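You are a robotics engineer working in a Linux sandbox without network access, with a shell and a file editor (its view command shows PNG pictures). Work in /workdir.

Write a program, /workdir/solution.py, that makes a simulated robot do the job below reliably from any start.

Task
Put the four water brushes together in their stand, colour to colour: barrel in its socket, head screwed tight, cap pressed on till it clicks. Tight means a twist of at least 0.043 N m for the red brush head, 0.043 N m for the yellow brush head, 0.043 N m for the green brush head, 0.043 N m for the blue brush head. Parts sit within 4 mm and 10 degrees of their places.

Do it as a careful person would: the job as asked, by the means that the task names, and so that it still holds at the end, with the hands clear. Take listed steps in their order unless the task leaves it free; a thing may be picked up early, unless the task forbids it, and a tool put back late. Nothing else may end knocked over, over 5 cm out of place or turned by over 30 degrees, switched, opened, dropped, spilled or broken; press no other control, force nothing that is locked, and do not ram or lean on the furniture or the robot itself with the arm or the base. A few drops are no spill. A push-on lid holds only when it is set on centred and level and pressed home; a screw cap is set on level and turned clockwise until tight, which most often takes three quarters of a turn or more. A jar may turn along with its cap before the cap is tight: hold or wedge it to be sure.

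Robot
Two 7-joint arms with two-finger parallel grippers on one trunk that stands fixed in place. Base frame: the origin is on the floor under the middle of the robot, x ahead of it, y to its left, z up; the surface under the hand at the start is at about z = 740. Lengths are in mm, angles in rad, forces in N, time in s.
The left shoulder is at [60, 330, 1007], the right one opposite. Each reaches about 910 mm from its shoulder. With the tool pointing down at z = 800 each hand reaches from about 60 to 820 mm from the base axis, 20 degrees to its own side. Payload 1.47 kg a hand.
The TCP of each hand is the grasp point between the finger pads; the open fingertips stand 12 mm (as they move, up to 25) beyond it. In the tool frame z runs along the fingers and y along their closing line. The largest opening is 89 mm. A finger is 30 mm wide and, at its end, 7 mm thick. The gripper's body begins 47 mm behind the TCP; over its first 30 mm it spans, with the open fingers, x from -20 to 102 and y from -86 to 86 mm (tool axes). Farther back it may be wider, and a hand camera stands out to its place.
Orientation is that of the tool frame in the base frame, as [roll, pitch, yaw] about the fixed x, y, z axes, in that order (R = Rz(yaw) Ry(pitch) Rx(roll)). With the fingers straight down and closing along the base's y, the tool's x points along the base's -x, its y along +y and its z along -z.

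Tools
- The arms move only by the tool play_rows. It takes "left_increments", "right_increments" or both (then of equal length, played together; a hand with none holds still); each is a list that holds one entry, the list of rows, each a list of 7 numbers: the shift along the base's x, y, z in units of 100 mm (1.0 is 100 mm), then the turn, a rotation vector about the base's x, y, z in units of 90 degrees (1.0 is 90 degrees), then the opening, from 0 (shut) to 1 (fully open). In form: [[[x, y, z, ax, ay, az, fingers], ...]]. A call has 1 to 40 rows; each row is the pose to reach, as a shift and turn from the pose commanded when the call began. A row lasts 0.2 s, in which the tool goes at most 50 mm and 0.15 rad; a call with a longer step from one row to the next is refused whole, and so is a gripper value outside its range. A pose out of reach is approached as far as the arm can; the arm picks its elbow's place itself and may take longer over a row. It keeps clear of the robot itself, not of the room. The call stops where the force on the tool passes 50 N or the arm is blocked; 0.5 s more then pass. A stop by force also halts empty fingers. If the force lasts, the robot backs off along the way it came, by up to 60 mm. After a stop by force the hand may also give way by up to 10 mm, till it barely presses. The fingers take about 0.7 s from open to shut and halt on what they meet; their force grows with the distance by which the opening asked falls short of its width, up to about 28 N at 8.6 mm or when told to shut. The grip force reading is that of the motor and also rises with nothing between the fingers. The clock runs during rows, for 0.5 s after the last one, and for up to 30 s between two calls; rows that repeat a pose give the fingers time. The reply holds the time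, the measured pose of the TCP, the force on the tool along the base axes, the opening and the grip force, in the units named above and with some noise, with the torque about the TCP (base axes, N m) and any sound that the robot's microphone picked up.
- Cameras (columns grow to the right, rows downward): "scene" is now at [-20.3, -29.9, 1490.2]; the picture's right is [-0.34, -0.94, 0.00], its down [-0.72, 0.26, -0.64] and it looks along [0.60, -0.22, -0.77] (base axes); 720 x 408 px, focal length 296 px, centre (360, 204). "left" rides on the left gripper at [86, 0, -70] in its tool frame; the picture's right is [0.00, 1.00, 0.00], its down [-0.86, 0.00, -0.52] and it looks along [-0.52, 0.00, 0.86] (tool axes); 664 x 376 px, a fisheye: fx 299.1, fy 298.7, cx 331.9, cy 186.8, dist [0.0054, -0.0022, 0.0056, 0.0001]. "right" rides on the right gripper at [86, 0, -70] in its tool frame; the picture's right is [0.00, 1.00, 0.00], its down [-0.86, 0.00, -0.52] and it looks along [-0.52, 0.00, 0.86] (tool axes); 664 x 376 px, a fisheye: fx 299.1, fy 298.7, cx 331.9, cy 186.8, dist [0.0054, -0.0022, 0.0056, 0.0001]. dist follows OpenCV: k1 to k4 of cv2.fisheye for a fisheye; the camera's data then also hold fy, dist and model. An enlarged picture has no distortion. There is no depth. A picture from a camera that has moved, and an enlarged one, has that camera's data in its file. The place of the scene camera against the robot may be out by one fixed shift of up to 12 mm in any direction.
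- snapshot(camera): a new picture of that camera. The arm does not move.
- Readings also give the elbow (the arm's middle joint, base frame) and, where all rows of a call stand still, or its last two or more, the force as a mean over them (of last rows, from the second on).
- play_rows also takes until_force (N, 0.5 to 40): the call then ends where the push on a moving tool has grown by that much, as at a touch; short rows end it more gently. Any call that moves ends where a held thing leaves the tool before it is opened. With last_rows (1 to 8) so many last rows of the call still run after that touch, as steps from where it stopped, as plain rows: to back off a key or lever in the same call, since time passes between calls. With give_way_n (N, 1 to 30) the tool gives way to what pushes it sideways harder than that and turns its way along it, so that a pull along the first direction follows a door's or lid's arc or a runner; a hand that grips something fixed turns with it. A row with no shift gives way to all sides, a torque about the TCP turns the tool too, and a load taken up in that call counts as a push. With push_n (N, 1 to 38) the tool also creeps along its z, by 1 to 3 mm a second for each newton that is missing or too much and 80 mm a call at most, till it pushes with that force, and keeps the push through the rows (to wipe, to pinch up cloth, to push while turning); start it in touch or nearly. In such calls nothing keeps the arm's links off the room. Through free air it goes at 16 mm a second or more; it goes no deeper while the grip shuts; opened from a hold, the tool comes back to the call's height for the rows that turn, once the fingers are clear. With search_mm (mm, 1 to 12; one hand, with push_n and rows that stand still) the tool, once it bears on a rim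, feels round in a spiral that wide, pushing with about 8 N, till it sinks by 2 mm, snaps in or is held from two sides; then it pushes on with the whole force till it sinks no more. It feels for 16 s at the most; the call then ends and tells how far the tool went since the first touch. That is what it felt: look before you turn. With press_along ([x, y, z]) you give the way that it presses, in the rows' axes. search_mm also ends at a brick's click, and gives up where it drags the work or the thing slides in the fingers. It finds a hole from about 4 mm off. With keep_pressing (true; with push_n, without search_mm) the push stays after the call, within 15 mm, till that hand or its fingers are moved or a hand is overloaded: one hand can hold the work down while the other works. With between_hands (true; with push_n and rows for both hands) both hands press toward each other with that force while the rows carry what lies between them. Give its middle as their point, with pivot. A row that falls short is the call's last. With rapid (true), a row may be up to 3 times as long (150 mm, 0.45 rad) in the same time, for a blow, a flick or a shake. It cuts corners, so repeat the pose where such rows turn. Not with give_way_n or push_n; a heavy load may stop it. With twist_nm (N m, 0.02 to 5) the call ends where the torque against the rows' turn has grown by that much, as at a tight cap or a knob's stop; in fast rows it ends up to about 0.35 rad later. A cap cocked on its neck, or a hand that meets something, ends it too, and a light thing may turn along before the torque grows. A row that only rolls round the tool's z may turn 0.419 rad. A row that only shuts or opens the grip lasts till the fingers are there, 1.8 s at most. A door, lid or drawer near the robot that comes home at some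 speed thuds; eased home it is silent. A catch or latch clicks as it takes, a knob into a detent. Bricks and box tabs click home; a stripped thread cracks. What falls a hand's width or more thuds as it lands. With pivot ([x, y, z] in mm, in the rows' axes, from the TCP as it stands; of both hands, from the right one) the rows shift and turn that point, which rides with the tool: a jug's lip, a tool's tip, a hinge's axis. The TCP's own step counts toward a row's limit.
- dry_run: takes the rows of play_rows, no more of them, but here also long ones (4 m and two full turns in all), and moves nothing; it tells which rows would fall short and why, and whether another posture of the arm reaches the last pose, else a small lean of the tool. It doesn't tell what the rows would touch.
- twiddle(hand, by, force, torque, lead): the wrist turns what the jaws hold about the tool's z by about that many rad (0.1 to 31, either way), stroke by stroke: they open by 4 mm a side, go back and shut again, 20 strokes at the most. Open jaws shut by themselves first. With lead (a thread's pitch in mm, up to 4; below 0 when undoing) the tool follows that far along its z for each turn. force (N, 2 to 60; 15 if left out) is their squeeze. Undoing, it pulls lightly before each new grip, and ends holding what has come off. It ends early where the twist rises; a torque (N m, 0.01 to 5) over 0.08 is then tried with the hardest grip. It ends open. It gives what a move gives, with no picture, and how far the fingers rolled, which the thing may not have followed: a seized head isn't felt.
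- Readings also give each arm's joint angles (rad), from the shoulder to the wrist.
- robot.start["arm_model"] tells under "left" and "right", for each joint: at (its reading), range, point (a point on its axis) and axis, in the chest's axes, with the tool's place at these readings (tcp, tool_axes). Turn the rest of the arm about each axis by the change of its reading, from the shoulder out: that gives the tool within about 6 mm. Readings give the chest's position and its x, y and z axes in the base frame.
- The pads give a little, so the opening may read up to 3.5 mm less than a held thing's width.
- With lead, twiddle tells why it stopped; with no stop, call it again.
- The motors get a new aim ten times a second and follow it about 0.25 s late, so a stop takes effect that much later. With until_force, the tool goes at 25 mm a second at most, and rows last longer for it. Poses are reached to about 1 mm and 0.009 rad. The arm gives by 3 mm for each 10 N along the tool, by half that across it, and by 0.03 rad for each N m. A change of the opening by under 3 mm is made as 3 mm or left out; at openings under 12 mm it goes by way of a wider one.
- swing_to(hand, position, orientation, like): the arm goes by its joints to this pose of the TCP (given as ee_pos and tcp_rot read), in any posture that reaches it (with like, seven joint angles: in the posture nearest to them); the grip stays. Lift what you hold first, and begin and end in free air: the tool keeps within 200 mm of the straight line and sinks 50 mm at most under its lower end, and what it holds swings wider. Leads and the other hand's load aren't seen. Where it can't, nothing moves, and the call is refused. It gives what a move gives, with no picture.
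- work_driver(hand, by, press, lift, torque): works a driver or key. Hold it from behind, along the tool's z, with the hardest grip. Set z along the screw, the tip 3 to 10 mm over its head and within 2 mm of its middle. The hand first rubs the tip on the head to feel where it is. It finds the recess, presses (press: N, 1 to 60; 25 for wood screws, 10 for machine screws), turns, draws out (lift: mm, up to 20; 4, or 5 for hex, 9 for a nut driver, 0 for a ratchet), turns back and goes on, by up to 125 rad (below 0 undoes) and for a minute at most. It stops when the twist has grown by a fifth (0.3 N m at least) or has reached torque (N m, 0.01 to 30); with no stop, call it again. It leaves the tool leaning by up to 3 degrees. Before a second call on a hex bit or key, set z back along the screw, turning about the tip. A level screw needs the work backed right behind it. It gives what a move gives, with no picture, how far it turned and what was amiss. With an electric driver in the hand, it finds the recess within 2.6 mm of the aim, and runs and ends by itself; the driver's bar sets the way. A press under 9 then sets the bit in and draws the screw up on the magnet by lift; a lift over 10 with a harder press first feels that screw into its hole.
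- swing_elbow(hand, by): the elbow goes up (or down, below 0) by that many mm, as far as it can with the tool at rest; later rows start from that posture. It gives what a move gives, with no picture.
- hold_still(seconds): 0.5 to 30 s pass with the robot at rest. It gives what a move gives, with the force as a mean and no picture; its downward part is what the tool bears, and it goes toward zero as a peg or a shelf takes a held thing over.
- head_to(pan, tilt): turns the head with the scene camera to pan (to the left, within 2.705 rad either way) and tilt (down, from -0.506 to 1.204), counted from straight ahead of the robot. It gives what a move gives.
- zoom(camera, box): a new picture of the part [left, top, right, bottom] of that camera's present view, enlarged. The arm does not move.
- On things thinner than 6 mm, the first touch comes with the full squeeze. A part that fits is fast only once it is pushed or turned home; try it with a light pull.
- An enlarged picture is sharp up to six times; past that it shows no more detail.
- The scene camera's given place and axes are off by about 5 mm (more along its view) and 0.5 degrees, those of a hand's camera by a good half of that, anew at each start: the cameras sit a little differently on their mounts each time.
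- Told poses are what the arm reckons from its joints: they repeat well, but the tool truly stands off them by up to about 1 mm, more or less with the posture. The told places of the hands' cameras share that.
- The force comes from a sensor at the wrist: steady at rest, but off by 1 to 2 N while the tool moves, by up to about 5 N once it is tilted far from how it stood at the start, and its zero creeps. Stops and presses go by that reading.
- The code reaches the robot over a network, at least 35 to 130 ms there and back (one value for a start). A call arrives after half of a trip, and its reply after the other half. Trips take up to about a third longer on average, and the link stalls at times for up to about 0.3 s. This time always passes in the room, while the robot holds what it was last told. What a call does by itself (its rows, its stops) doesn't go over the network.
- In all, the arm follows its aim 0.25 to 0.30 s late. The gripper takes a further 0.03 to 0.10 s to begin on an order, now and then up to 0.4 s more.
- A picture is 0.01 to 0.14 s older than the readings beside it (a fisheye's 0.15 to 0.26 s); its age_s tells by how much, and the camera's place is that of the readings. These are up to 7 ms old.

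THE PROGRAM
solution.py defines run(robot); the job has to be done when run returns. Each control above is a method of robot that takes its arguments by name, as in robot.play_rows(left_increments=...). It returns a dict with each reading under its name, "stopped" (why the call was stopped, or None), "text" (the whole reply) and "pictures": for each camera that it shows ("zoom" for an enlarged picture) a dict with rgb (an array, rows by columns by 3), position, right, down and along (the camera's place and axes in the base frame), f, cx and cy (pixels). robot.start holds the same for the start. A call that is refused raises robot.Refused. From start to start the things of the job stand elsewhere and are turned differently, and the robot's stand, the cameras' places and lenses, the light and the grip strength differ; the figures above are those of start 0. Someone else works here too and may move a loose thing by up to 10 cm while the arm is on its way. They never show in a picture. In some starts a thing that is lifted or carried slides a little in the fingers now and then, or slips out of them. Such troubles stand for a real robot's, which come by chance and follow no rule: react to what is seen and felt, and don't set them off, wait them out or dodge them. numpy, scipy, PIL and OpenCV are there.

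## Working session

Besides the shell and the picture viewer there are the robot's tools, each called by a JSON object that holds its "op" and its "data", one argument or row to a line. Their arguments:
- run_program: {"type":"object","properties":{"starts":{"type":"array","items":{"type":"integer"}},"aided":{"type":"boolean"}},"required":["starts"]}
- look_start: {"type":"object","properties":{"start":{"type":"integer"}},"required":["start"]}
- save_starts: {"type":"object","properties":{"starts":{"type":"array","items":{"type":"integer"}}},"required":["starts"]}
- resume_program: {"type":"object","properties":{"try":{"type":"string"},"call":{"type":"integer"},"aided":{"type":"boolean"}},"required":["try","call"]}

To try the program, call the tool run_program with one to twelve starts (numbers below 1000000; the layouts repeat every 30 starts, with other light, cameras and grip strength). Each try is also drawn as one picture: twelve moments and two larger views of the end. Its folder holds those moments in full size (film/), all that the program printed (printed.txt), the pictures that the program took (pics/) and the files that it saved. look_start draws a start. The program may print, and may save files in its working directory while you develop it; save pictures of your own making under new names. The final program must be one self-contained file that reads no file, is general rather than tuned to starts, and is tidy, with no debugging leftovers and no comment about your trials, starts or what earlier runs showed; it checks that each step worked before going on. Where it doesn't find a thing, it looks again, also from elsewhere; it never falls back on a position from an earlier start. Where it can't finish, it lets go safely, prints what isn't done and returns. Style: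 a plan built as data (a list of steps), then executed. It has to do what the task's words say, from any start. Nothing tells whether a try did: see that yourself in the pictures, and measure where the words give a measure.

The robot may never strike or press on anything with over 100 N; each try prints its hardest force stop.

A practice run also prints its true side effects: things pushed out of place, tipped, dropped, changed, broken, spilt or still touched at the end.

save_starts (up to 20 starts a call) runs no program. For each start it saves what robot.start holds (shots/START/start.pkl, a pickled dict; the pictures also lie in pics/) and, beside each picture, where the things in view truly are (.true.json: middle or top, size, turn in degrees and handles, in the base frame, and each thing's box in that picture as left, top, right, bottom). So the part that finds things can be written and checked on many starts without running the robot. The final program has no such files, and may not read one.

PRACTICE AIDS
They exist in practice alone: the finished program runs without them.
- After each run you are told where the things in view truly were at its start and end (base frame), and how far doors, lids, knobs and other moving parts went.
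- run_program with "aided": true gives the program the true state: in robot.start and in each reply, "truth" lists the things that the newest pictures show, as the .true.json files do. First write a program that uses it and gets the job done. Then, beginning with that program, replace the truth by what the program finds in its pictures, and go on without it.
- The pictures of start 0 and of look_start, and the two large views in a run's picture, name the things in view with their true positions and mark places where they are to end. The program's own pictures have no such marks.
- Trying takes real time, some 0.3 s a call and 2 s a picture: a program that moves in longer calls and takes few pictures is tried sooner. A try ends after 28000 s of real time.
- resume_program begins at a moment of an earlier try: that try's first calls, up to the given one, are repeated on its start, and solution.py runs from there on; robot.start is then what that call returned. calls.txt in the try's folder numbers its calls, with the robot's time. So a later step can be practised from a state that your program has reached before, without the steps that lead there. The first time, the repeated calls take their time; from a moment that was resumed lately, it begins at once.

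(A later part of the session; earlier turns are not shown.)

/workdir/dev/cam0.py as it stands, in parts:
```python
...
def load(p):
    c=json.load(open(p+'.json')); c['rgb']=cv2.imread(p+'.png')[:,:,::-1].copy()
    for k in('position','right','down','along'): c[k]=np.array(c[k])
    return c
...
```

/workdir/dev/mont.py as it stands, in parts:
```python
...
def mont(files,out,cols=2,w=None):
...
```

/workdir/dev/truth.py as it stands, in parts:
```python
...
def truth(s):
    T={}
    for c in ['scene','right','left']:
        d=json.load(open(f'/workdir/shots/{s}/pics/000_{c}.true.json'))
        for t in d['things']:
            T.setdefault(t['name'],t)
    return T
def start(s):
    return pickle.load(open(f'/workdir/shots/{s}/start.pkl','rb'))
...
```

```bash
mkdir -p /workdir/src; cd /workdir/src; cat > a_math.py <<'E'
"""Assemble four water brushes in their stand: barrels, then heads, then caps.

The hand cameras find the parts by colour and measure them by their outlines.
Every grasp, placing and arm path is checked against a model of the table built
from the same pictures.  Lengths are in mm, angles in rad, forces in N.
"""
import itertools
from collections import namedtuple

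import cv2
import numpy as np
from scipy.spatial.transform import Rotation

X, Y, UP = np.eye(3)
TABLE = 740.0
COLOURS = ("red", "yellow", "green", "blue")


class Trouble(Exception):
    """A step did not work out; it may be tried again."""


# ------------------------------------------------------------------ geometry

def norm(v):
    return np.linalg.norm(v, axis=-1)


def unit(v):
    return v / (norm(v)[..., None] + 1e-12)


def heading(angle):
    return np.array([np.cos(angle), np.sin(angle), 0.0])


def pose(place=(0, 0, 0), axes=np.eye(3)):
    matrix = np.eye(4)
    matrix[:3, :3], matrix[:3, 3] = axes, place
    return matrix


def frame(z, x):
    """Right-handed axes with the given z, and x as near as it can be to the given x."""
    z = unit(np.asarray(z, float))
    y = np.cross(z, x)
    y = unit(y if norm(y) > 1e-6 else np.cross(z, np.roll(x, 1)))
    return np.column_stack([np.cross(y, z), y, z])


def shifted(matrix, by):
    return pose(by) @ matrix


def apply(matrix, points):
    """Points of a frame (or of each in a stack of frames) in the frame around it."""
    points = np.asarray(points, float)
    place = matrix[..., :3, 3] if points.ndim == 1 else matrix[..., None, :3, 3]
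    return points @ np.swapaxes(matrix[..., :3, :3], -1, -2) + place


def turn(vector):
    return Rotation.from_rotvec(vector).as_matrix()


def turn_between(start, end):
    return Rotation.from_matrix(end[..., :3, :3] @ np.swapaxes(start[..., :3, :3], -1, -2)).as_rotvec()


def angle_between(a, b):
    return np.arccos(np.clip(np.sum(unit(a) * unit(b), axis=-1), -1, 1))


def about(axis, angle):
    """Rotation matrices about the x, y or z axis (0, 1, 2) for an array of angles."""
    i, j = (axis + 1) % 3, (axis + 2) % 3
    matrix = np.zeros(np.shape(angle) + (3, 3))
    matrix[..., axis, axis] = 1
    matrix[..., i, i] = matrix[..., j, j] = np.cos(angle)
    matrix[..., j, i] = np.sin(angle)
    matrix[..., i, j] = -np.sin(angle)
    return matrix


def roll_pitch_yaw(matrix):
    yaw = np.arctan2(matrix[1, 0], matrix[0, 0])
    rest = about(2, -yaw) @ matrix[:3, :3]
    return [float(np.arctan2(-rest[1, 2], rest[1, 1])), float(np.arctan2(-rest[2, 0], rest[0, 0])), float(yaw)]


Block = namedtuple("Block", "pose half radius")  # a box, grown all round by a radius


def block(within, middle, half, radius=0.0):
    return Block(within @ pose(middle), np.array(half, float), radius)


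def distance(points, blocks, far=45.0):
    """How far each point is from the nearest block (below 0 inside), up to `far`."""
    flat = points.reshape(-1, 3)
    nearest = np.full(len(flat), far)
    low, high = flat.min(0), flat.max(0)
    for matrix, half, radius in blocks:
        middle, extent = matrix[:3, 3], np.abs(matrix[:3, :3]) @ half + radius + far
        if np.any(middle - extent > high) or np.any(middle + extent < low):
            continue
        near = np.flatnonzero(np.abs(flat[:, 2] - middle[2]) < extent[2])
        for axis in (1, 0):
            near = near[np.abs(flat[near, axis] - middle[axis]) < extent[axis]]
        beyond = np.abs((flat[near] - middle) @ matrix[:3, :3]) - half
        gap = norm(np.maximum(beyond, 0)) + np.minimum(beyond.max(1), 0) - radius
        nearest[near] = np.minimum(nearest[near], gap)
    return nearest.reshape(points.shape[:-1])


def clearance(middles, radii, blocks):
    """Room round each ball, up to 40 mm; the balls run along the last axis but one."""
    room = np.empty(middles.shape[:-1])
    for group in (radii < 16, radii >= 16):
        if group.any():
            room[..., group] = distance(middles[..., group, :], blocks, radii[group].max() + 40) - radii[group]
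    return np.minimum(room, 40)


# ---------------------------------------------------------------- kinematics

SHOULDER = {"left": np.array([60.0, 330.0, 1007.0]), "right": np.array([60.0, -330.0, 1007.0])}
SIGNS = {"left": np.array([-1.0, 1, -1, 1, -1, 1, -1]), "right": np.ones(7)}
LOW = np.array([-3.054, -2.024, -3.054, 0.42, -3.054, -1.658, -3.054])
HIGH = np.array([3.054, 2.059, 3.054, 3.159, 3.054, 3.106, 3.054])
LEVERS = np.array([600, 600, 400, 500, 280, 280, 110])
UPPER_ARM, FOREARM, WRIST = np.array([[52.5, 0, 293], [-77.5, 0, 342.5], [-76, 0, 247]])
FULL_OPENING = 88.8
CAMERA = pose([86, 0, -70], frame([-0.517, 0, 0.856], Y))

# Balls (x, y, z, radius) that cover links 2 to 6 of the right arm; the left is its mirror image.
LINK_BALLS = [np.array(balls, float) for balls in (
    [(0, 80, 0, 58), (0, 75, 65, 52), (0, 25, 130, 50), (0, 0, 190, 50)],
    [(-45, 0, -50, 50), (-45, 35, -30, 45), (0, 0, 0, 54), (0, -50, 0, 50)],
    [(0, -95, 0, 48), (-40, -100, 35, 40), (-77, -90, 75, 44), (-77, -45, 75, 46), (-77, 10, 55, 48),
     (-77, 0, 135, 46), (-77, 0, 185, 46)],
    [(0, -15, -120, 40), (0, -60, -65, 32), (0, -62, 0, 42)],
    [(0, -5, 0, 46), (0, 25, 0, 44), (-76, 0, -10, 46), (-76, 0, 45, 44), (-76, 0, 95, 44)])]
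LINK_RADII = np.concatenate(LINK_BALLS)[:, 3] + 10


def fingertip(opening):
    """How far the fingertips stand beyond the TCP."""
    return np.sqrt(55 ** 2 - (opening / 2 - 8.9) ** 2) - 30


def hand_balls(opening):
    """Balls that cover the gripper and its camera, in the tool frame, with a little to spare."""
    tip, face = fingertip(opening), opening / 2
    side = [(x, face + 3.5, tip - 3.5, 4.2) for x in np.linspace(-12.5, 12.5, 6)]
    side += [(x, face + 3.5, tip - back, 4.2) for x in (-12.5, 12.5) for back in (9, 15, 22, 30, 38)]
    side += [(x, face + 8.5, tip - back, 6.5) for x in (-3.5, 3.5) for back in (15, 24, 33)]
    knuckle = np.linspace([face + 11.5, tip - 46], [face * 0.75 + 49, tip - 77], 5)
    side += [(x, y, z, 10.5) for x in (-6, 6) for y, z in knuckle]
    side += [(x, y, -62, 18) for x in (-8, 16) for y in (14, 41)] + [(4, 30, -88, 31), (0, 14, -130, 44)]
    middle = [(-44, 0, -96, 23), (-44, 0, -114, 23), (94, 0, -86, 30), (93, 0, -72, 17), (58, 0, -105, 20)]
    return np.concatenate([side, np.array(side) * [1, -1, 1, 1], middle])


def links(side, q):
    """Axes and origins of links 2 to 6, and the tool's pose, for a stack of postures."""
    upper = about(2, q[:, 0]) @ about(1, q[:, 1])
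    rolled = upper @ about(2, q[:, 2])
    fore = rolled @ about(1, q[:, 3])
    twisted = fore @ about(2, q[:, 4])
    hand = twisted @ about(1, q[:, 5])
    shoulder = np.tile(SHOULDER[side], (len(q), 1))
    elbow = shoulder + rolled @ UPPER_ARM
    wrist = elbow + fore @ FOREARM
    tool = np.tile(np.eye(4), (len(q), 1, 1))
    tool[:, :3, :3], tool[:, :3, 3] = hand @ about(2, q[:, 6] + np.pi), wrist + hand @ WRIST
    return (upper, rolled, fore, twisted, hand), (shoulder, elbow, elbow, wrist, wrist), tool


def tool_pose(side, q):
    return links(side, np.atleast_2d(q))[2].reshape(q.shape[:-1] + (4, 4))


def arm_balls(side, q, in_hand=np.zeros((0, 4))):
    """Middles and radii of the balls on the links, then of those given in the tool frame."""
    axes, origins, tool = links(side, q)
    mirror = [1, SIGNS[side][0], 1]
    middles = [(balls[:, :3] * mirror) @ np.swapaxes(link, 1, 2) + origin[:, None]
               for balls, link, origin in zip(LINK_BALLS, axes, origins)]
    return np.concatenate(middles + [apply(tool, in_hand[:, :3])], 1), np.r_[LINK_RADII, in_hand[:, 3]]


def postures(side, target, count=90):
    """Postures that reach a tool pose, in closed form, for many angles of the last joint."""
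    last = np.linspace(-2.8, 2.8, count)
    hand = target[:3, :3] @ about(2, -last - np.pi)
    to_wrist = target[:3, 3] - hand @ WRIST - SHOULDER[side]
    way, wrist_axis = unit(to_wrist), hand[:, :, 1]
    a, b = norm(UPPER_ARM), norm(FOREARM)
    found = []
    with np.errstate(invalid="ignore", divide="ignore"):
        bend = np.arccos((norm(to_wrist) ** 2 - a * a - b * b) / (2 * a * b)) + angle_between(UPPER_ARM, FOREARM)
        in_arm = UPPER_ARM + about(1, bend) @ FOREARM
        slant = np.arctan2(in_arm[:, 0], in_arm[:, 2])
        along = np.sum(way * wrist_axis, 1)
        across = wrist_axis - along[:, None] * way
        swivel = np.arccos(-along / norm(across) / np.tan(bend - slant))[:, None]
        for branch, flip in itertools.product((1, -1), repeat=2):
            out = np.cos(swivel) * unit(across) + branch * np.sin(swivel) * np.cross(way, unit(across))
            y = np.cross(way, out)
            z = np.cos(slant)[:, None] * way - np.sin(slant)[:, None] * out
            x = np.cross(y, z)
            fore = np.stack([x, y, z], -1) @ about(1, bend)
            local = np.swapaxes(fore, 1, 2) @ hand
            twist = np.arctan2(-local[:, 0, 1], local[:, 1, 1])
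            nod = np.arctan2(-local[:, 2, 0], local[:, 2, 2])
            found.append(np.column_stack([np.arctan2(flip * z[:, 1], flip * z[:, 0]), flip * np.arccos(z[:, 2]),
                                          np.arctan2(flip * y[:, 2], -flip * x[:, 2]), bend, twist, nod, last]))
    found = np.concatenate(found)
    return found[joint_room(found) > 0.16]


def joint_room(q):
    return np.minimum(q - LOW, HIGH - q).min(-1)


def follow(side, q, target):
    """Where postures end when the tool goes straight to a near pose with least joint motion (nan if it can't)."""
    for _ in range(6):
        (upper, rolled, fore, twisted, hand), (shoulder, elbow, _, wrist, _), tool = links(side, np.nan_to_num(q))
        tcp = tool[:, :3, 3]
        axes = np.stack([np.tile(UP, (len(q), 1)), upper[..., 1], upper[..., 2], rolled[..., 1], fore[..., 2],
                         twisted[..., 1], hand[..., 2]], 1)
        arms = tcp[:, None] - np.stack([shoulder] * 3 + [elbow, wrist, wrist, tcp], 1)
        rates = np.concatenate([np.cross(axes, arms) / 300, axes], 2)
        error = np.column_stack([(target[:3, 3] - tcp) / 300, turn_between(tool, target)])
        step = (rates @ np.linalg.solve(np.swapaxes(rates, 1, 2) @ rates + 1e-4 * np.eye(6), error[..., None]))[..., 0]
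        q = q + step / np.maximum(1, np.abs(step).max(1, keepdims=True) / 0.3)
    return np.where(norm(error)[:, None] < 0.004, q, np.nan)


def joint_line(start, end):
    return np.linspace(start, end, 2 + int(norm((end - start) * LEVERS) / 12))
E
cat > /tmp/a.py <<'E'
import sys,time,pickle
exec(open('/workdir/src/a_math.py').read())
d=pickle.load(open('/workdir/shots/3/start.pkl','rb'))
for h in('left','right'):
    q=np.array(d[h+'_joint angles'])*SIGNS[h]; T=tool_pose(h,q); print(T[:3,3],d[h+'_ee_pos'],roll_pitch_yaw(T),d[h+'_tcp_rot'])
    t=time.time(); Q=postures(h,T); print(len(Q),time.time()-t,np.abs(tool_pose(h,Q)-T).max(),norm(Q-q).min())
    t=time.time(); F=follow(h,Q,shifted(T,[0,0,-100])); print(time.time()-t,np.isnan(F[:,0]).sum(),np.nanmax(np.abs(F-Q)))
    print((T@CAMERA)[:3].round(3),d['pictures'][h]['right'],d['pictures'][h]['down'])
    print(arm_balls(h,Q,hand_balls(20))[0].shape)
E
python3 /tmp/a.py
```

```text
[ 462.71283544  -13.77376093 1095.27772726] [462.4, -13.7, 1094.5] [-3.1396759478610208, 0.002637481636294242, -3.1414769295899463] [-3.14, 0.0, 3.142]
46 0.0008273124694824219 1.518628778285347e-09 0.01596353775697472
0.0018298625946044922 0 0.3223579679682711
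[[-0.000000e+00  8.550000e-01  5.190000e-01  3.765280e+02]
 [ 1.000000e+00  1.000000e-03 -2.000000e-03 -1.365000e+01]
 [-2.000000e-03  5.190000e-01 -8.550000e-01  1.165051e+03]] [-1.0e-04  1.0e+00 -1.5e-03] [0.8567 0.0009 0.5158]
(46, 104, 3)
[ 442.65029555 -463.67978269 1042.81914535] [442.5, -463.9, 1042.7] [-3.141352988359643, 0.001414133844254977, -3.139645316112667] [-3.141, 0.002, -3.14]
69 0.0006284713745117188 1.1741576599888504e-09 0.010730012346003199
0.0017249584197998047 0 0.30086015528205845
[[-2.000000e-03  8.550000e-01  5.180000e-01  3.565520e+02]
 [ 1.000000e+00  2.000000e-03  1.000000e-03 -4.638310e+02]
 [-0.000000e+00  5.180000e-01 -8.550000e-01  1.112697e+03]] [-8.e-04  1.e+00 -6.e-04] [0.8561 0.001  0.5167]
(69, 104, 3)
```

```bash
cd /workdir/src; cat > b_view.py <<'E'


# ------------------------------------------------------------------ pictures

WOOD = np.array([200.0, 165.0, 115.0])  # the table's colour after balancing


def ramp(value, low, high):
    return np.clip((value - low) / (high - low), 0, 1)


def likeness(rgb, look):
    """How much balanced colours look like a part's colour or a kind of surface, from 0 to 1."""
    red, green, blue = np.moveaxis(rgb, -1, 0) + 8
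    if look == "red":
        return ramp(1 - np.maximum(green, blue) / red, 0.36, 0.56) * ramp(blue / green, 0.62, 0.8)
    if look == "yellow":
        return ramp(1 - blue / green, 0.42, 0.62) * ramp(green / red, 0.58, 0.68) * ramp(green / red, 1.15, 1.0)
    if look == "green":
        return ramp(1 - np.maximum(red, blue) / green, 0.0, 0.3)
    if look == "blue":
        return ramp(1 - np.maximum(red, green) / blue, 0.05, 0.35)
    if look == "dark":
        return ramp(rgb.max(-1), 110, 55)
    if look == "white":
        return ramp(blue / red, 0.66, 0.8) * ramp(blue / red, 1.3, 1.15) * ramp(green / red, 1.2, 1.1) * ramp(red, 55, 80)
    warm, pale = np.log(red / green / (WOOD[0] / WOOD[1])), np.log(blue / green / (WOOD[2] / WOOD[1]))
    if look == "board":
        return ramp(warm, 0.05, 0.14) * ramp(warm, 0.5, 0.4) * ramp(np.abs(pale + 0.05), 0.35, 0.25) * ramp(red, 45, 60)
    return ramp(np.abs(warm), 0.12, 0.06) * ramp(np.abs(pale), 0.17, 0.1) * ramp(red, 55, 75)


class View:
    """A picture with its camera's place and lens."""

    def __init__(self, picture, gains=1.0, offset=(0, 0, 0)):
        self.rgb, self.gains = cv2.GaussianBlur(picture["rgb"], (0, 0), 0.6), gains
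        self.axes = frame(picture["along"], picture["right"])
        self.eye = picture["position"] + self.axes @ offset
        self.focal = np.array([picture["f"], picture.get("fy", picture["f"])])
        self.centre = np.array([picture["cx"], picture["cy"]])
        self.bend = picture["dist"] if picture.get("model") == "fisheye" else None

    def pixels(self, points):
        """Columns and rows of points; far outside the picture for those that the lens can't see."""
        local = (points - self.eye) @ self.axes
        aside, ahead = np.hypot(local[..., 0], local[..., 1]) + 1e-9, local[..., 2]
        angle = np.arctan2(aside, ahead)
        if self.bend is None:
            radius = aside / np.maximum(ahead, 1e-3)
        else:
            radius = angle * np.polyval([*self.bend[::-1], 1], angle ** 2)
        return np.where(angle[..., None] < 1.05, self.centre + self.focal * local[..., :2] * (radius / aside)[..., None], -1e3)

    def shows(self, points, rim=2):
        pixels = self.pixels(points)
        return np.all((pixels > rim) & (pixels < np.array(self.rgb.shape[1::-1]) - 1 - rim), -1)

    def colours(self, points):
        """Balanced colours seen at points (at least a row of them); black outside the picture."""
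        pixels = self.pixels(points).astype(np.float32)
        seen = cv2.remap(self.rgb, pixels.reshape(-1, *pixels.shape[-2:]), None, cv2.INTER_LINEAR)
        return (seen * np.float32(self.gains)).reshape(points.shape)

    def grain(self, point):
        """The size of a pixel at a point."""
        return norm(point - self.eye) / self.focal[0]


def grid(xs, ys, z):
    return np.stack(np.meshgrid(xs, ys, [z], indexing="ij"), -1)[:, :, 0].astype(float)


def colour_gains(view):
    """Gains that give the bare table its standard colour; most of what lies before the robot is table."""
    points = grid(np.arange(280, 680, 5), np.arange(-470, 120, 5), TABLE)
    seen = view.colours(points)[view.shows(points)]
    seen = seen[seen.max(1) > 0.6 * np.median(seen.max(1))] + 1
    tints = np.log(seen / seen[:, 1:2])
    usual = np.median(tints, 0)
    for width in (0.15, 0.08, 0.05):
        like = norm(tints - usual) < width
        usual = np.median(tints[like], 0)
    return WOOD / np.exp(usual) / np.percentile(seen[like, 1], 65)


def side_wall(views):
    """Where the table ends on the robot's right, at the wall."""
    ys = np.arange(-380, -900, -1.5)
    points = grid(np.arange(280, 700, 4), ys, TABLE)
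    colours = np.concatenate([view.colours(points) for view in views])
    wall, table = likeness(colours, "white").sum(0), likeness(colours, "table").sum(0)
    return ys[np.argmax(np.cumsum((table - wall) / (table + wall + 5)))]
E
cat > /tmp/a.py <<'E'
import sys,time,pickle,json
sys.path.insert(0,'/workdir/dev'); from truth import truth; from mont import mont
exec(open('/workdir/src/a_math.py').read()+open('/workdir/src/b_view.py').read())
ims=[]
for s in range(30):
    d=pickle.load(open(f'/workdir/shots/{s}/start.pkl','rb')); V={}
    for h in('left','right','scene'):
        g=colour_gains(View(d['pictures'][h])); V[h]=View(d['pictures'][h],g)
    T=truth(s)
    print(s,[V[h].gains.round(2) for h in V],[side_wall([V[h]]) for h in V],[(n,t['centre']) for n,t in T.items() if 'leaflet' in n or 'frame' in n])
    if s in(0,9,12,20,26,19):
        rgb=V['right'].rgb*V['right'].gains
        o=sum(likeness(rgb,k)[...,None]*np.array(c) for k,c in dict(red=(0,0,255),yellow=(0,255,255),green=(0,255,0),blue=(255,0,0),white=(200,200,200),board=(120,0,120),table=(0,70,100)).items())
        ims+=[np.clip(rgb[::-1,::-1,::-1],0,255).astype(np.uint8),np.clip(o[::-1,::-1],0,255).astype(np.uint8)]
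mont(ims,'/tmp/m.png',2)
E
python3 /tmp/a.py
```

```text
0 [array([0.88, 0.83, 0.76]), array([0.95, 0.9 , 0.8 ]), array([1.13, 1.1 , 1.02])] [np.float64(-596.0), np.float64(-899.0), np.float64(-579.5)] [('stamp frame', [555.0, 223.0, 774.0])]
1 [array([1.11, 1.01, 0.85]), array([0.99, 0.93, 0.79]), array([1.15, 1.14, 1.04])] [np.float64(-582.5), np.float64(-591.5), np.float64(-575.0)] [('stamp frame', [555.0, 223.0, 774.0])]
2 [array([1.02, 1.  , 0.89]), array([1.05, 0.93, 0.77]), array([1.25, 1.19, 1.05])] [np.float64(-591.5), np.float64(-591.5), np.float64(-599.0)] [('stamp frame', [555.0, 223.0, 774.0])]
3 [array([1.1 , 1.06, 0.93]), array([0.98, 0.93, 0.81]), array([1.06, 1.  , 0.9 ])] [np.float64(-593.0), np.float64(-899.0), np.float64(-549.5)] [('stamp frame', [605.0, 223.0, 774.0])]
4 [array([1.08, 0.98, 0.84]), array([0.93, 0.87, 0.73]), array([1.25, 1.2 , 1.05])] [np.float64(-648.5), np.float64(-899.0), np.float64(-657.5)] [('stamp frame', [555.0, 173.0, 774.0])]
5 [array([1.03, 0.99, 0.83]), array([1.04, 0.94, 0.75]), array([1.22, 1.2 , 1.02])] [np.float64(-545.0), np.float64(-543.5), np.float64(-522.5)] [('stamp frame', [555.0, 273.0, 774.0])]
6 [array([1.06, 1.06, 0.99]), array([0.81, 0.77, 0.68]), array([0.96, 0.91, 0.83])] [np.float64(-602.0), np.float64(-594.5), np.float64(-594.5)] [('stamp frame', [605.0, 223.0, 774.0])]
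7 [array([1.04, 1.01, 0.93]), array([0.97, 0.96, 0.87]), array([1.08, 1.06, 0.94])] [np.float64(-539.0), np.float64(-543.5), np.float64(-533.0)] [('stamp frame', [555.0, 273.0, 774.0])]
8 [array([1.18, 1.09, 0.91]), array([0.95, 0.88, 0.73]), array([1.3 , 1.24, 1.08])] [np.float64(-608.0), np.float64(-590.0), np.float64(-602.0)] [('stamp frame', [655.0, 223.0, 774.0])]
9 [array([0.98, 0.92, 0.78]), array([0.81, 0.79, 0.7 ]), array([1.42, 1.35, 1.18])] [np.float64(-486.5), np.float64(-489.5), np.float64(-467.0)] [('stamp frame', [605.0, 323.0, 774.0])]
10 [array([1.04, 1.  , 0.91]), array([1.05, 1.02, 0.92]), array([0.94, 0.8 , 0.57])] [np.float64(-542.0), np.float64(-537.5), np.float64(-899.0)] [('stamp frame', [555.0, 273.0, 774.0])]
11 [array([0.96, 0.92, 0.78]), array([0.96, 0.94, 0.79]), array([1.29, 1.28, 1.11])] [np.float64(-488.0), np.float64(-747.5), np.float64(-485.0)] [('stamp frame', [555.0, 323.0, 774.0])]
12 [array([0.95, 0.91, 0.76]), array([1.01, 0.96, 0.8 ]), array([1.21, 1.21, 1.08])] [np.float64(-576.5), np.float64(-587.0), np.float64(-591.5)] [('stamp frame', [605.0, 223.0, 774.0])]
13 [array([0.9 , 0.82, 0.72]), array([0.94, 0.87, 0.77]), array([0.96, 0.92, 0.84])] [np.float64(-543.5), np.float64(-549.5), np.float64(-561.5)] [('stamp frame', [555.0, 273.0, 774.0])]
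14 [array([1.09, 1.04, 0.9 ]), array([0.99, 1.  , 0.86]), array([1.19, 1.13, 0.99])] [np.float64(-537.5), np.float64(-543.5), np.float64(-552.5)] [('stamp frame', [555.0, 273.0, 774.0])]
15 [array([1.08, 1.04, 0.95]), array([1.02, 0.95, 0.83]), array([1.33, 1.03, 0.83])] [np.float64(-551.0), np.float64(-899.0), np.float64(-546.5)] [('stamp frame', [605.0, 273.0, 774.0])]
16 [array([0.97, 0.91, 0.76]), array([0.88, 0.83, 0.67]), array([1.36, 1.28, 1.08])] [np.float64(-645.5), np.float64(-638.0), np.float64(-636.5)] [('stamp frame', [555.0, 173.0, 774.0])]
17 [array([1.02, 0.94, 0.8 ]), array([1.18, 1.13, 0.97]), array([1.17, 1.11, 0.99])] [np.float64(-545.0), np.float64(-540.5), np.float64(-498.5)] [('stamp frame', [555.0, 273.0, 774.0])]
18 [array([1.08, 1.04, 0.92]), array([0.97, 0.91, 0.79]), array([1.29, 1.16, 1.01])] [np.float64(-639.5), np.float64(-635.0), np.float64(-545.0)] [('stamp frame', [555.0, 173.0, 774.0])]
19 [array([1.  , 0.95, 0.84]), array([0.83, 0.78, 0.68]), array([1.15, 1.1 , 0.99])] [np.float64(-488.0), np.float64(-899.0), np.float64(-398.0)] [('stamp frame', [605.0, 323.0, 774.0])]
20 [array([0.96, 0.9 , 0.78]), array([1.03, 0.95, 0.8 ]), array([1.22, 1.16, 1.02])] [np.float64(-551.0), np.float64(-899.0), np.float64(-555.5)] [('stamp frame', [555.0, 273.0, 774.0])]
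21 [array([1.1 , 0.99, 0.8 ]), array([0.87, 0.84, 0.7 ]), array([1.28, 1.24, 1.07])] [np.float64(-498.5), np.float64(-492.5), np.float64(-468.5)] [('stamp frame', [605.0, 323.0, 774.0])]
22 [array([1.06, 1.02, 0.9 ]), array([0.83, 0.79, 0.67]), array([1.23, 1.2 , 1.09])] [np.float64(-590.0), np.float64(-681.5), np.float64(-594.5)] [('stamp frame', [555.0, 223.0, 774.0])]
23 [array([0.99, 0.92, 0.78]), array([0.91, 0.85, 0.73]), array([1.29, 1.21, 1.07])] [np.float64(-630.5), np.float64(-638.0), np.float64(-641.0)] [('stamp frame', [605.0, 173.0, 774.0])]
24 [array([1.02, 0.97, 0.89]), array([1.06, 1.  , 0.89]), array([1.04, 1.  , 0.91])] [np.float64(-546.5), np.float64(-539.0), np.float64(-537.5)] [('stamp frame', [555.0, 273.0, 774.0])]
25 [array([0.96, 0.95, 0.88]), array([0.99, 0.95, 0.86]), array([1.04, 1.01, 0.92])] [np.float64(-504.5), np.float64(-492.5), np.float64(-380.0)] [('stamp frame', [605.0, 323.0, 774.0])]
26 [array([1.03, 1.01, 0.9 ]), array([0.94, 0.94, 0.85]), array([0.92, 1.03, 1.03])] [np.float64(-551.0), np.float64(-542.0), np.float64(-536.0)] [('stamp frame', [555.0, 273.0, 774.0])]
27 [array([0.95, 0.87, 0.75]), array([0.93, 0.85, 0.72]), array([1.02, 0.94, 0.83])] [np.float64(-531.5), np.float64(-899.0), np.float64(-551.0)] []
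28 [array([0.92, 0.87, 0.77]), array([1.02, 0.95, 0.83]), array([1.04, 0.96, 0.86])] [np.float64(-537.5), np.float64(-539.0), np.float64(-554.0)] [('stamp frame', [555.0, 273.0, 774.0])]
29 [array([0.92, 0.85, 0.73]), array([1.01, 0.93, 0.77]), array([1.23, 1.15, 0.99])] [np.float64(-503.0), np.float64(-720.5), np.float64(-492.5)] []
```

View /tmp/m.png

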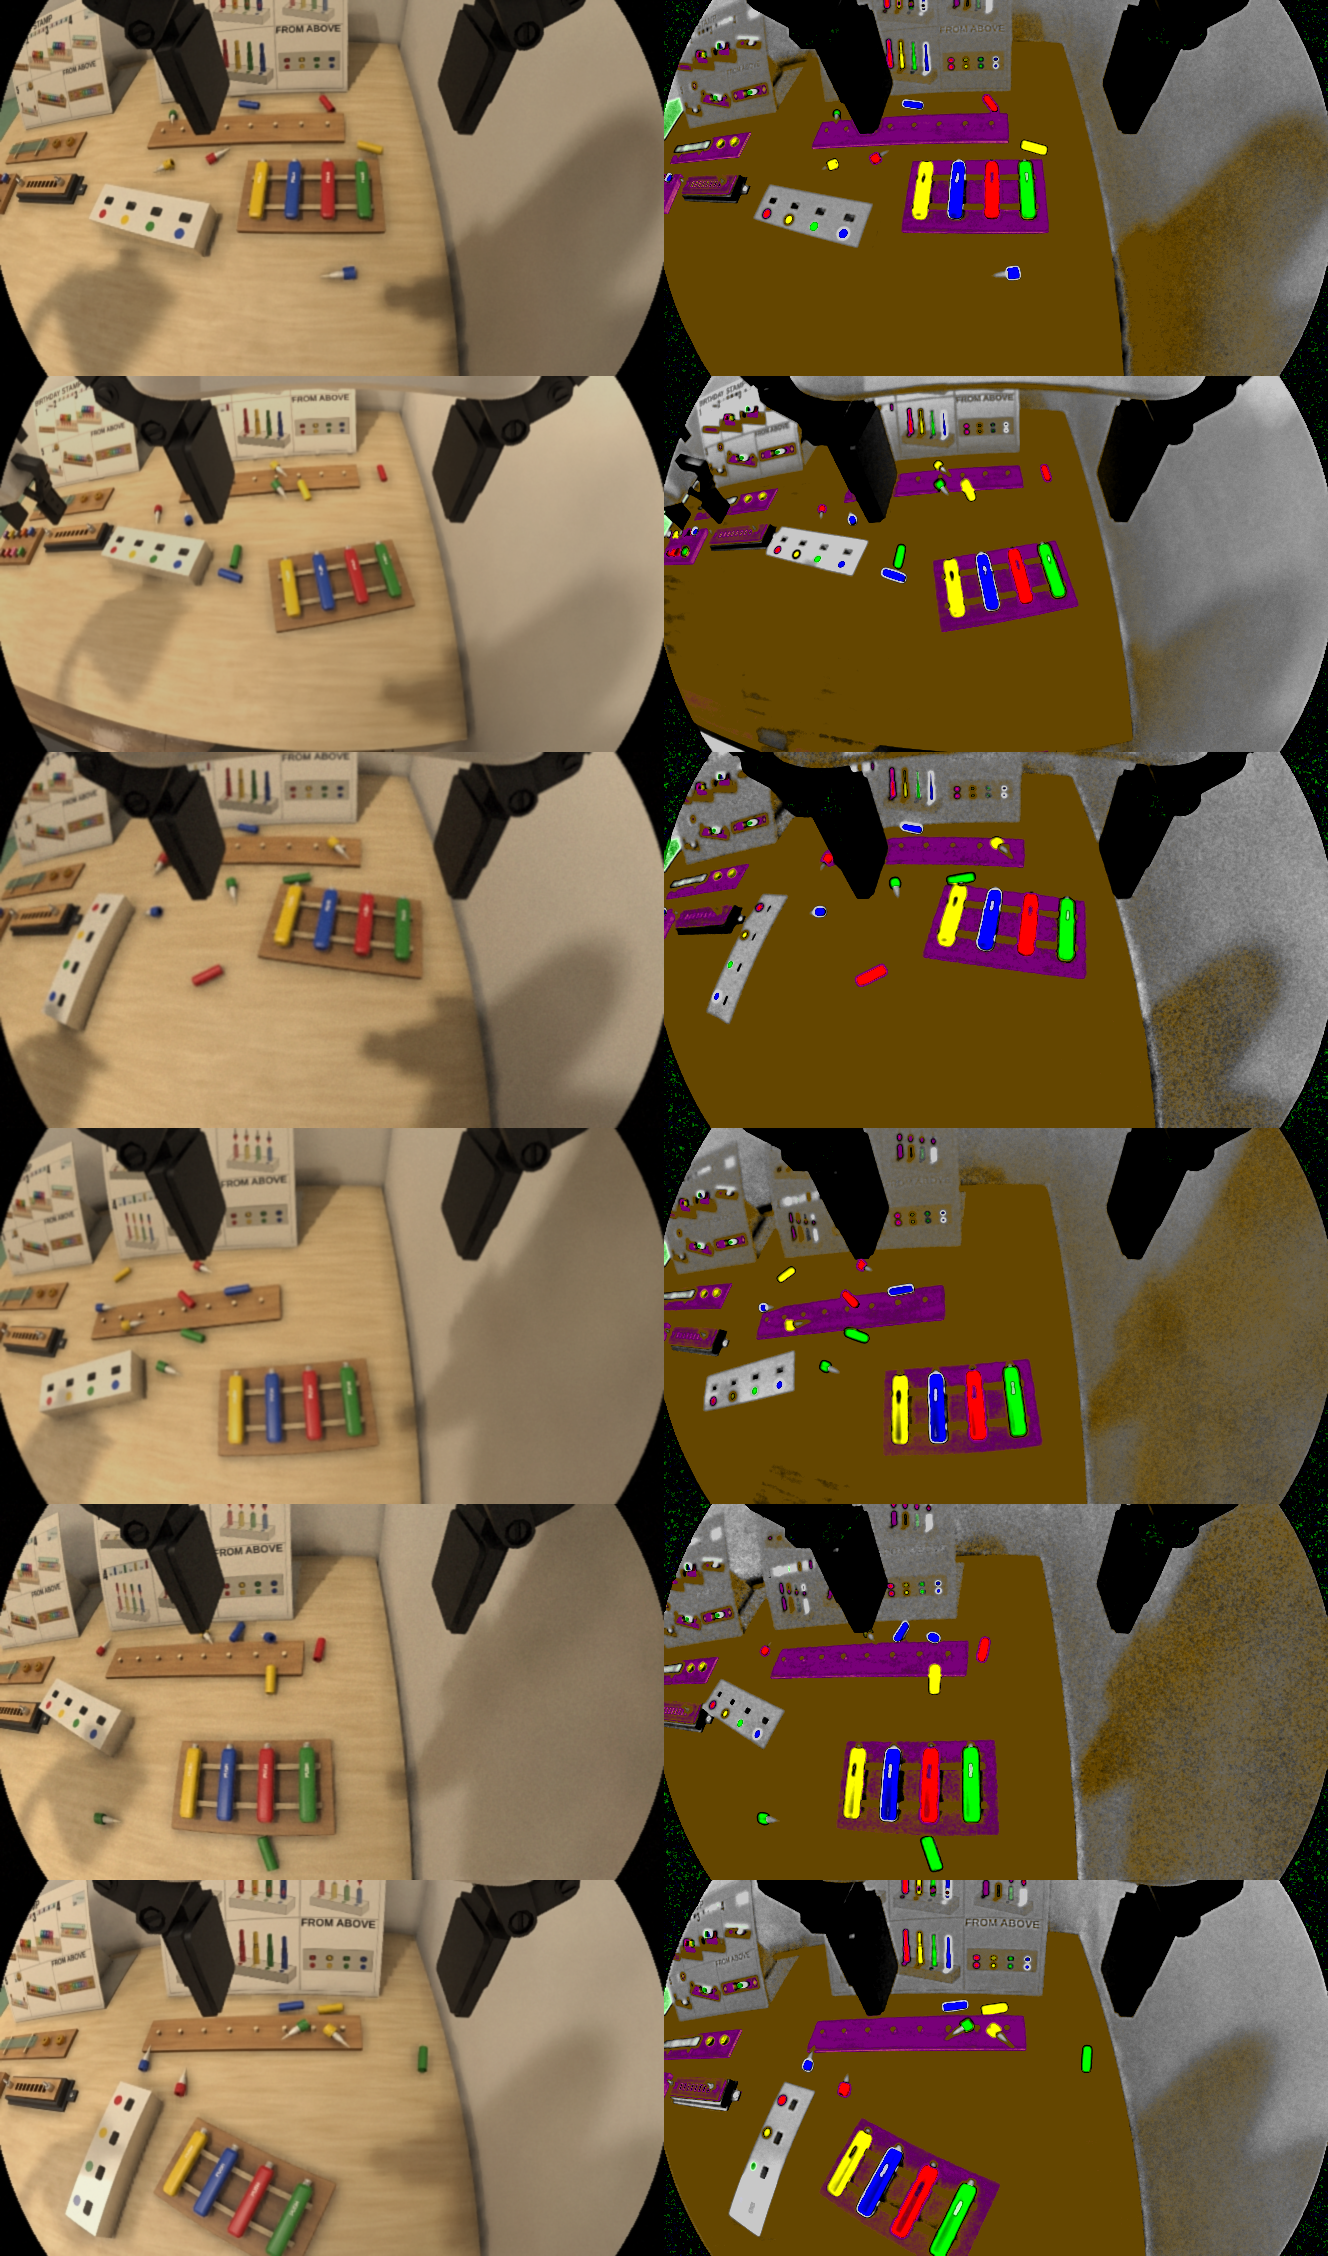

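```bash
cd /workdir/src; python3 - <<'E'
s=open('b_view.py').read()
a=s.index('WOOD = '); b=s.index('class View')
s=s[:a]+'''WOOD = np.array([200.0, 173.0, 137.0])  # the table's colour after balancing


def ramp(value, low, high):
    return np.clip((value - low) / (high - low), 0, 1)


def tints(rgb):
    """How much warmer (redder) and paler (bluer) than the table balanced colours are."""
    red, green, blue = np.moveaxis(rgb / WOOD + 0.02, -1, 0)
    return np.log(red / green), np.log(blue / green)


def likeness(rgb, look):
    """How much balanced colours look like a part's colour or a kind of surface, from 0 to 1."""
    red, green, blue = np.moveaxis(rgb, -1, 0) + 8
    if look == "red":
        return ramp(1 - np.maximum(green, blue) / red, 0.26, 0.5) * ramp(blue / green, 0.8, 0.95)
    if look == "yellow":
        return ramp(1 - blue / green, 0.3, 0.55) * ramp(green / red, 0.62, 0.72) * ramp(green / red, 1.2, 1.05)
    if look == "green":
        return ramp(1 - np.maximum(red, blue) / green, 0.03, 0.3)
    if look == "blue":
        return ramp(1 - np.maximum(red, green) / blue, 0.12, 0.45)
    if look == "dark":
        return ramp(rgb.max(-1), 115, 60)
    warm, pale = tints(rgb)
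    if look == "white":
        return ramp(pale, 0.04, 0.16) * ramp(pale, 0.5, 0.38) * ramp(np.abs(warm + 0.1), 0.2, 0.12) * ramp(red, 50, 70)
    if look == "board":
        return ramp(warm, 0.05, 0.13) * ramp(warm, 0.5, 0.4) * ramp(np.abs(pale + 0.08), 0.3, 0.2) * ramp(red, 45, 60)
    return ramp(np.abs(warm), 0.1, 0.06) * ramp(pale, 0.09, 0.05) * ramp(pale, -0.2, -0.14) * ramp(red, 55, 75)


'''+s[b:]
s=s.replace("tints = np.log(seen / seen[:, 1:2])","ratios = np.log(seen / seen[:, 1:2])").replace("np.median(tints, 0)","np.median(ratios, 0)").replace("norm(tints - usual)","norm(ratios - usual)").replace("np.median(tints[like], 0)","np.median(ratios[like], 0)")
a=s.index('def side_wall')
s=s[:a]+'''def side_wall(view):
    """Where the table ends on the robot's right: the wall there is paler than the wood."""
    ys = np.arange(-380.0, -780.0, -1.0)
    colours = view.colours(grid(np.arange(300, 700, 3), ys, TABLE))
    pale = np.ma.median(np.ma.masked_where(colours.max(-1) < 50, tints(colours)[1]), 0).filled(0)
    steps = np.convolve(pale, np.r_[np.ones(30), -np.ones(30)] / 30, "valid")
    return ys[np.argmax(steps) + 30] if steps.max() > 0.04 else ys[-1]
'''
open('b_view.py','w').write(s)
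E
sed -i 's/\[V\[h\].gains.round(2) for h in V\],\[side_wall(\[V\[h\]\]) for h in V\]/[float(side_wall(V[h])) for h in V]/' /tmp/a.py; python3 /tmp/a.py
```

```text
0 [-593.0, -592.0, -578.0] [('stamp frame', [555.0, 223.0, 774.0])]
1 [-580.0, -590.0, -585.0] [('stamp frame', [555.0, 223.0, 774.0])]
2 [-589.0, -591.0, -597.0] [('stamp frame', [555.0, 223.0, 774.0])]
3 [-590.0, -594.0, -564.0] [('stamp frame', [605.0, 223.0, 774.0])]
4 [-644.0, -645.0, -655.0] [('stamp frame', [555.0, 173.0, 774.0])]
5 [-543.0, -543.0, -525.0] [('stamp frame', [555.0, 273.0, 774.0])]
6 [-598.0, -593.0, -591.0] [('stamp frame', [605.0, 223.0, 774.0])]
7 [-536.0, -543.0, -529.0] [('stamp frame', [555.0, 273.0, 774.0])]
8 [-605.0, -589.0, -602.0] [('stamp frame', [655.0, 223.0, 774.0])]
9 [-484.0, -488.0, -475.0] [('stamp frame', [605.0, 323.0, 774.0])]
10 [-539.0, -538.0, -535.0] [('stamp frame', [555.0, 273.0, 774.0])]
11 [-485.0, -487.0, -486.0] [('stamp frame', [555.0, 323.0, 774.0])]
12 [-574.0, -586.0, -592.0] [('stamp frame', [605.0, 223.0, 774.0])]
13 [-541.0, -549.0, -559.0] [('stamp frame', [555.0, 273.0, 774.0])]
14 [-534.0, -542.0, -550.0] [('stamp frame', [555.0, 273.0, 774.0])]
15 [-549.0, -541.0, -546.0] [('stamp frame', [605.0, 273.0, 774.0])]
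16 [-643.0, -637.0, -634.0] [('stamp frame', [555.0, 173.0, 774.0])]
17 [-543.0, -539.0, -505.0] [('stamp frame', [555.0, 273.0, 774.0])]
18 [-637.0, -634.0, -587.0] [('stamp frame', [555.0, 173.0, 774.0])]
19 [-485.0, -495.0, -418.0] [('stamp frame', [605.0, 323.0, 774.0])]
20 [-548.0, -541.0, -554.0] [('stamp frame', [555.0, 273.0, 774.0])]
21 [-496.0, -492.0, -471.0] [('stamp frame', [605.0, 323.0, 774.0])]
22 [-587.0, -594.0, -592.0] [('stamp frame', [555.0, 223.0, 774.0])]
23 [-628.0, -637.0, -639.0] [('stamp frame', [605.0, 173.0, 774.0])]
24 [-544.0, -537.0, -534.0] [('stamp frame', [555.0, 273.0, 774.0])]
25 [-502.0, -491.0, -779.0] [('stamp frame', [605.0, 323.0, 774.0])]
26 [-547.0, -541.0, -531.0] [('stamp frame', [555.0, 273.0, 774.0])]
27 [-529.0, -542.0, -548.0] []
28 [-535.0, -539.0, -550.0] [('stamp frame', [555.0, 273.0, 774.0])]
29 [-500.0, -487.0, -494.0] []
```

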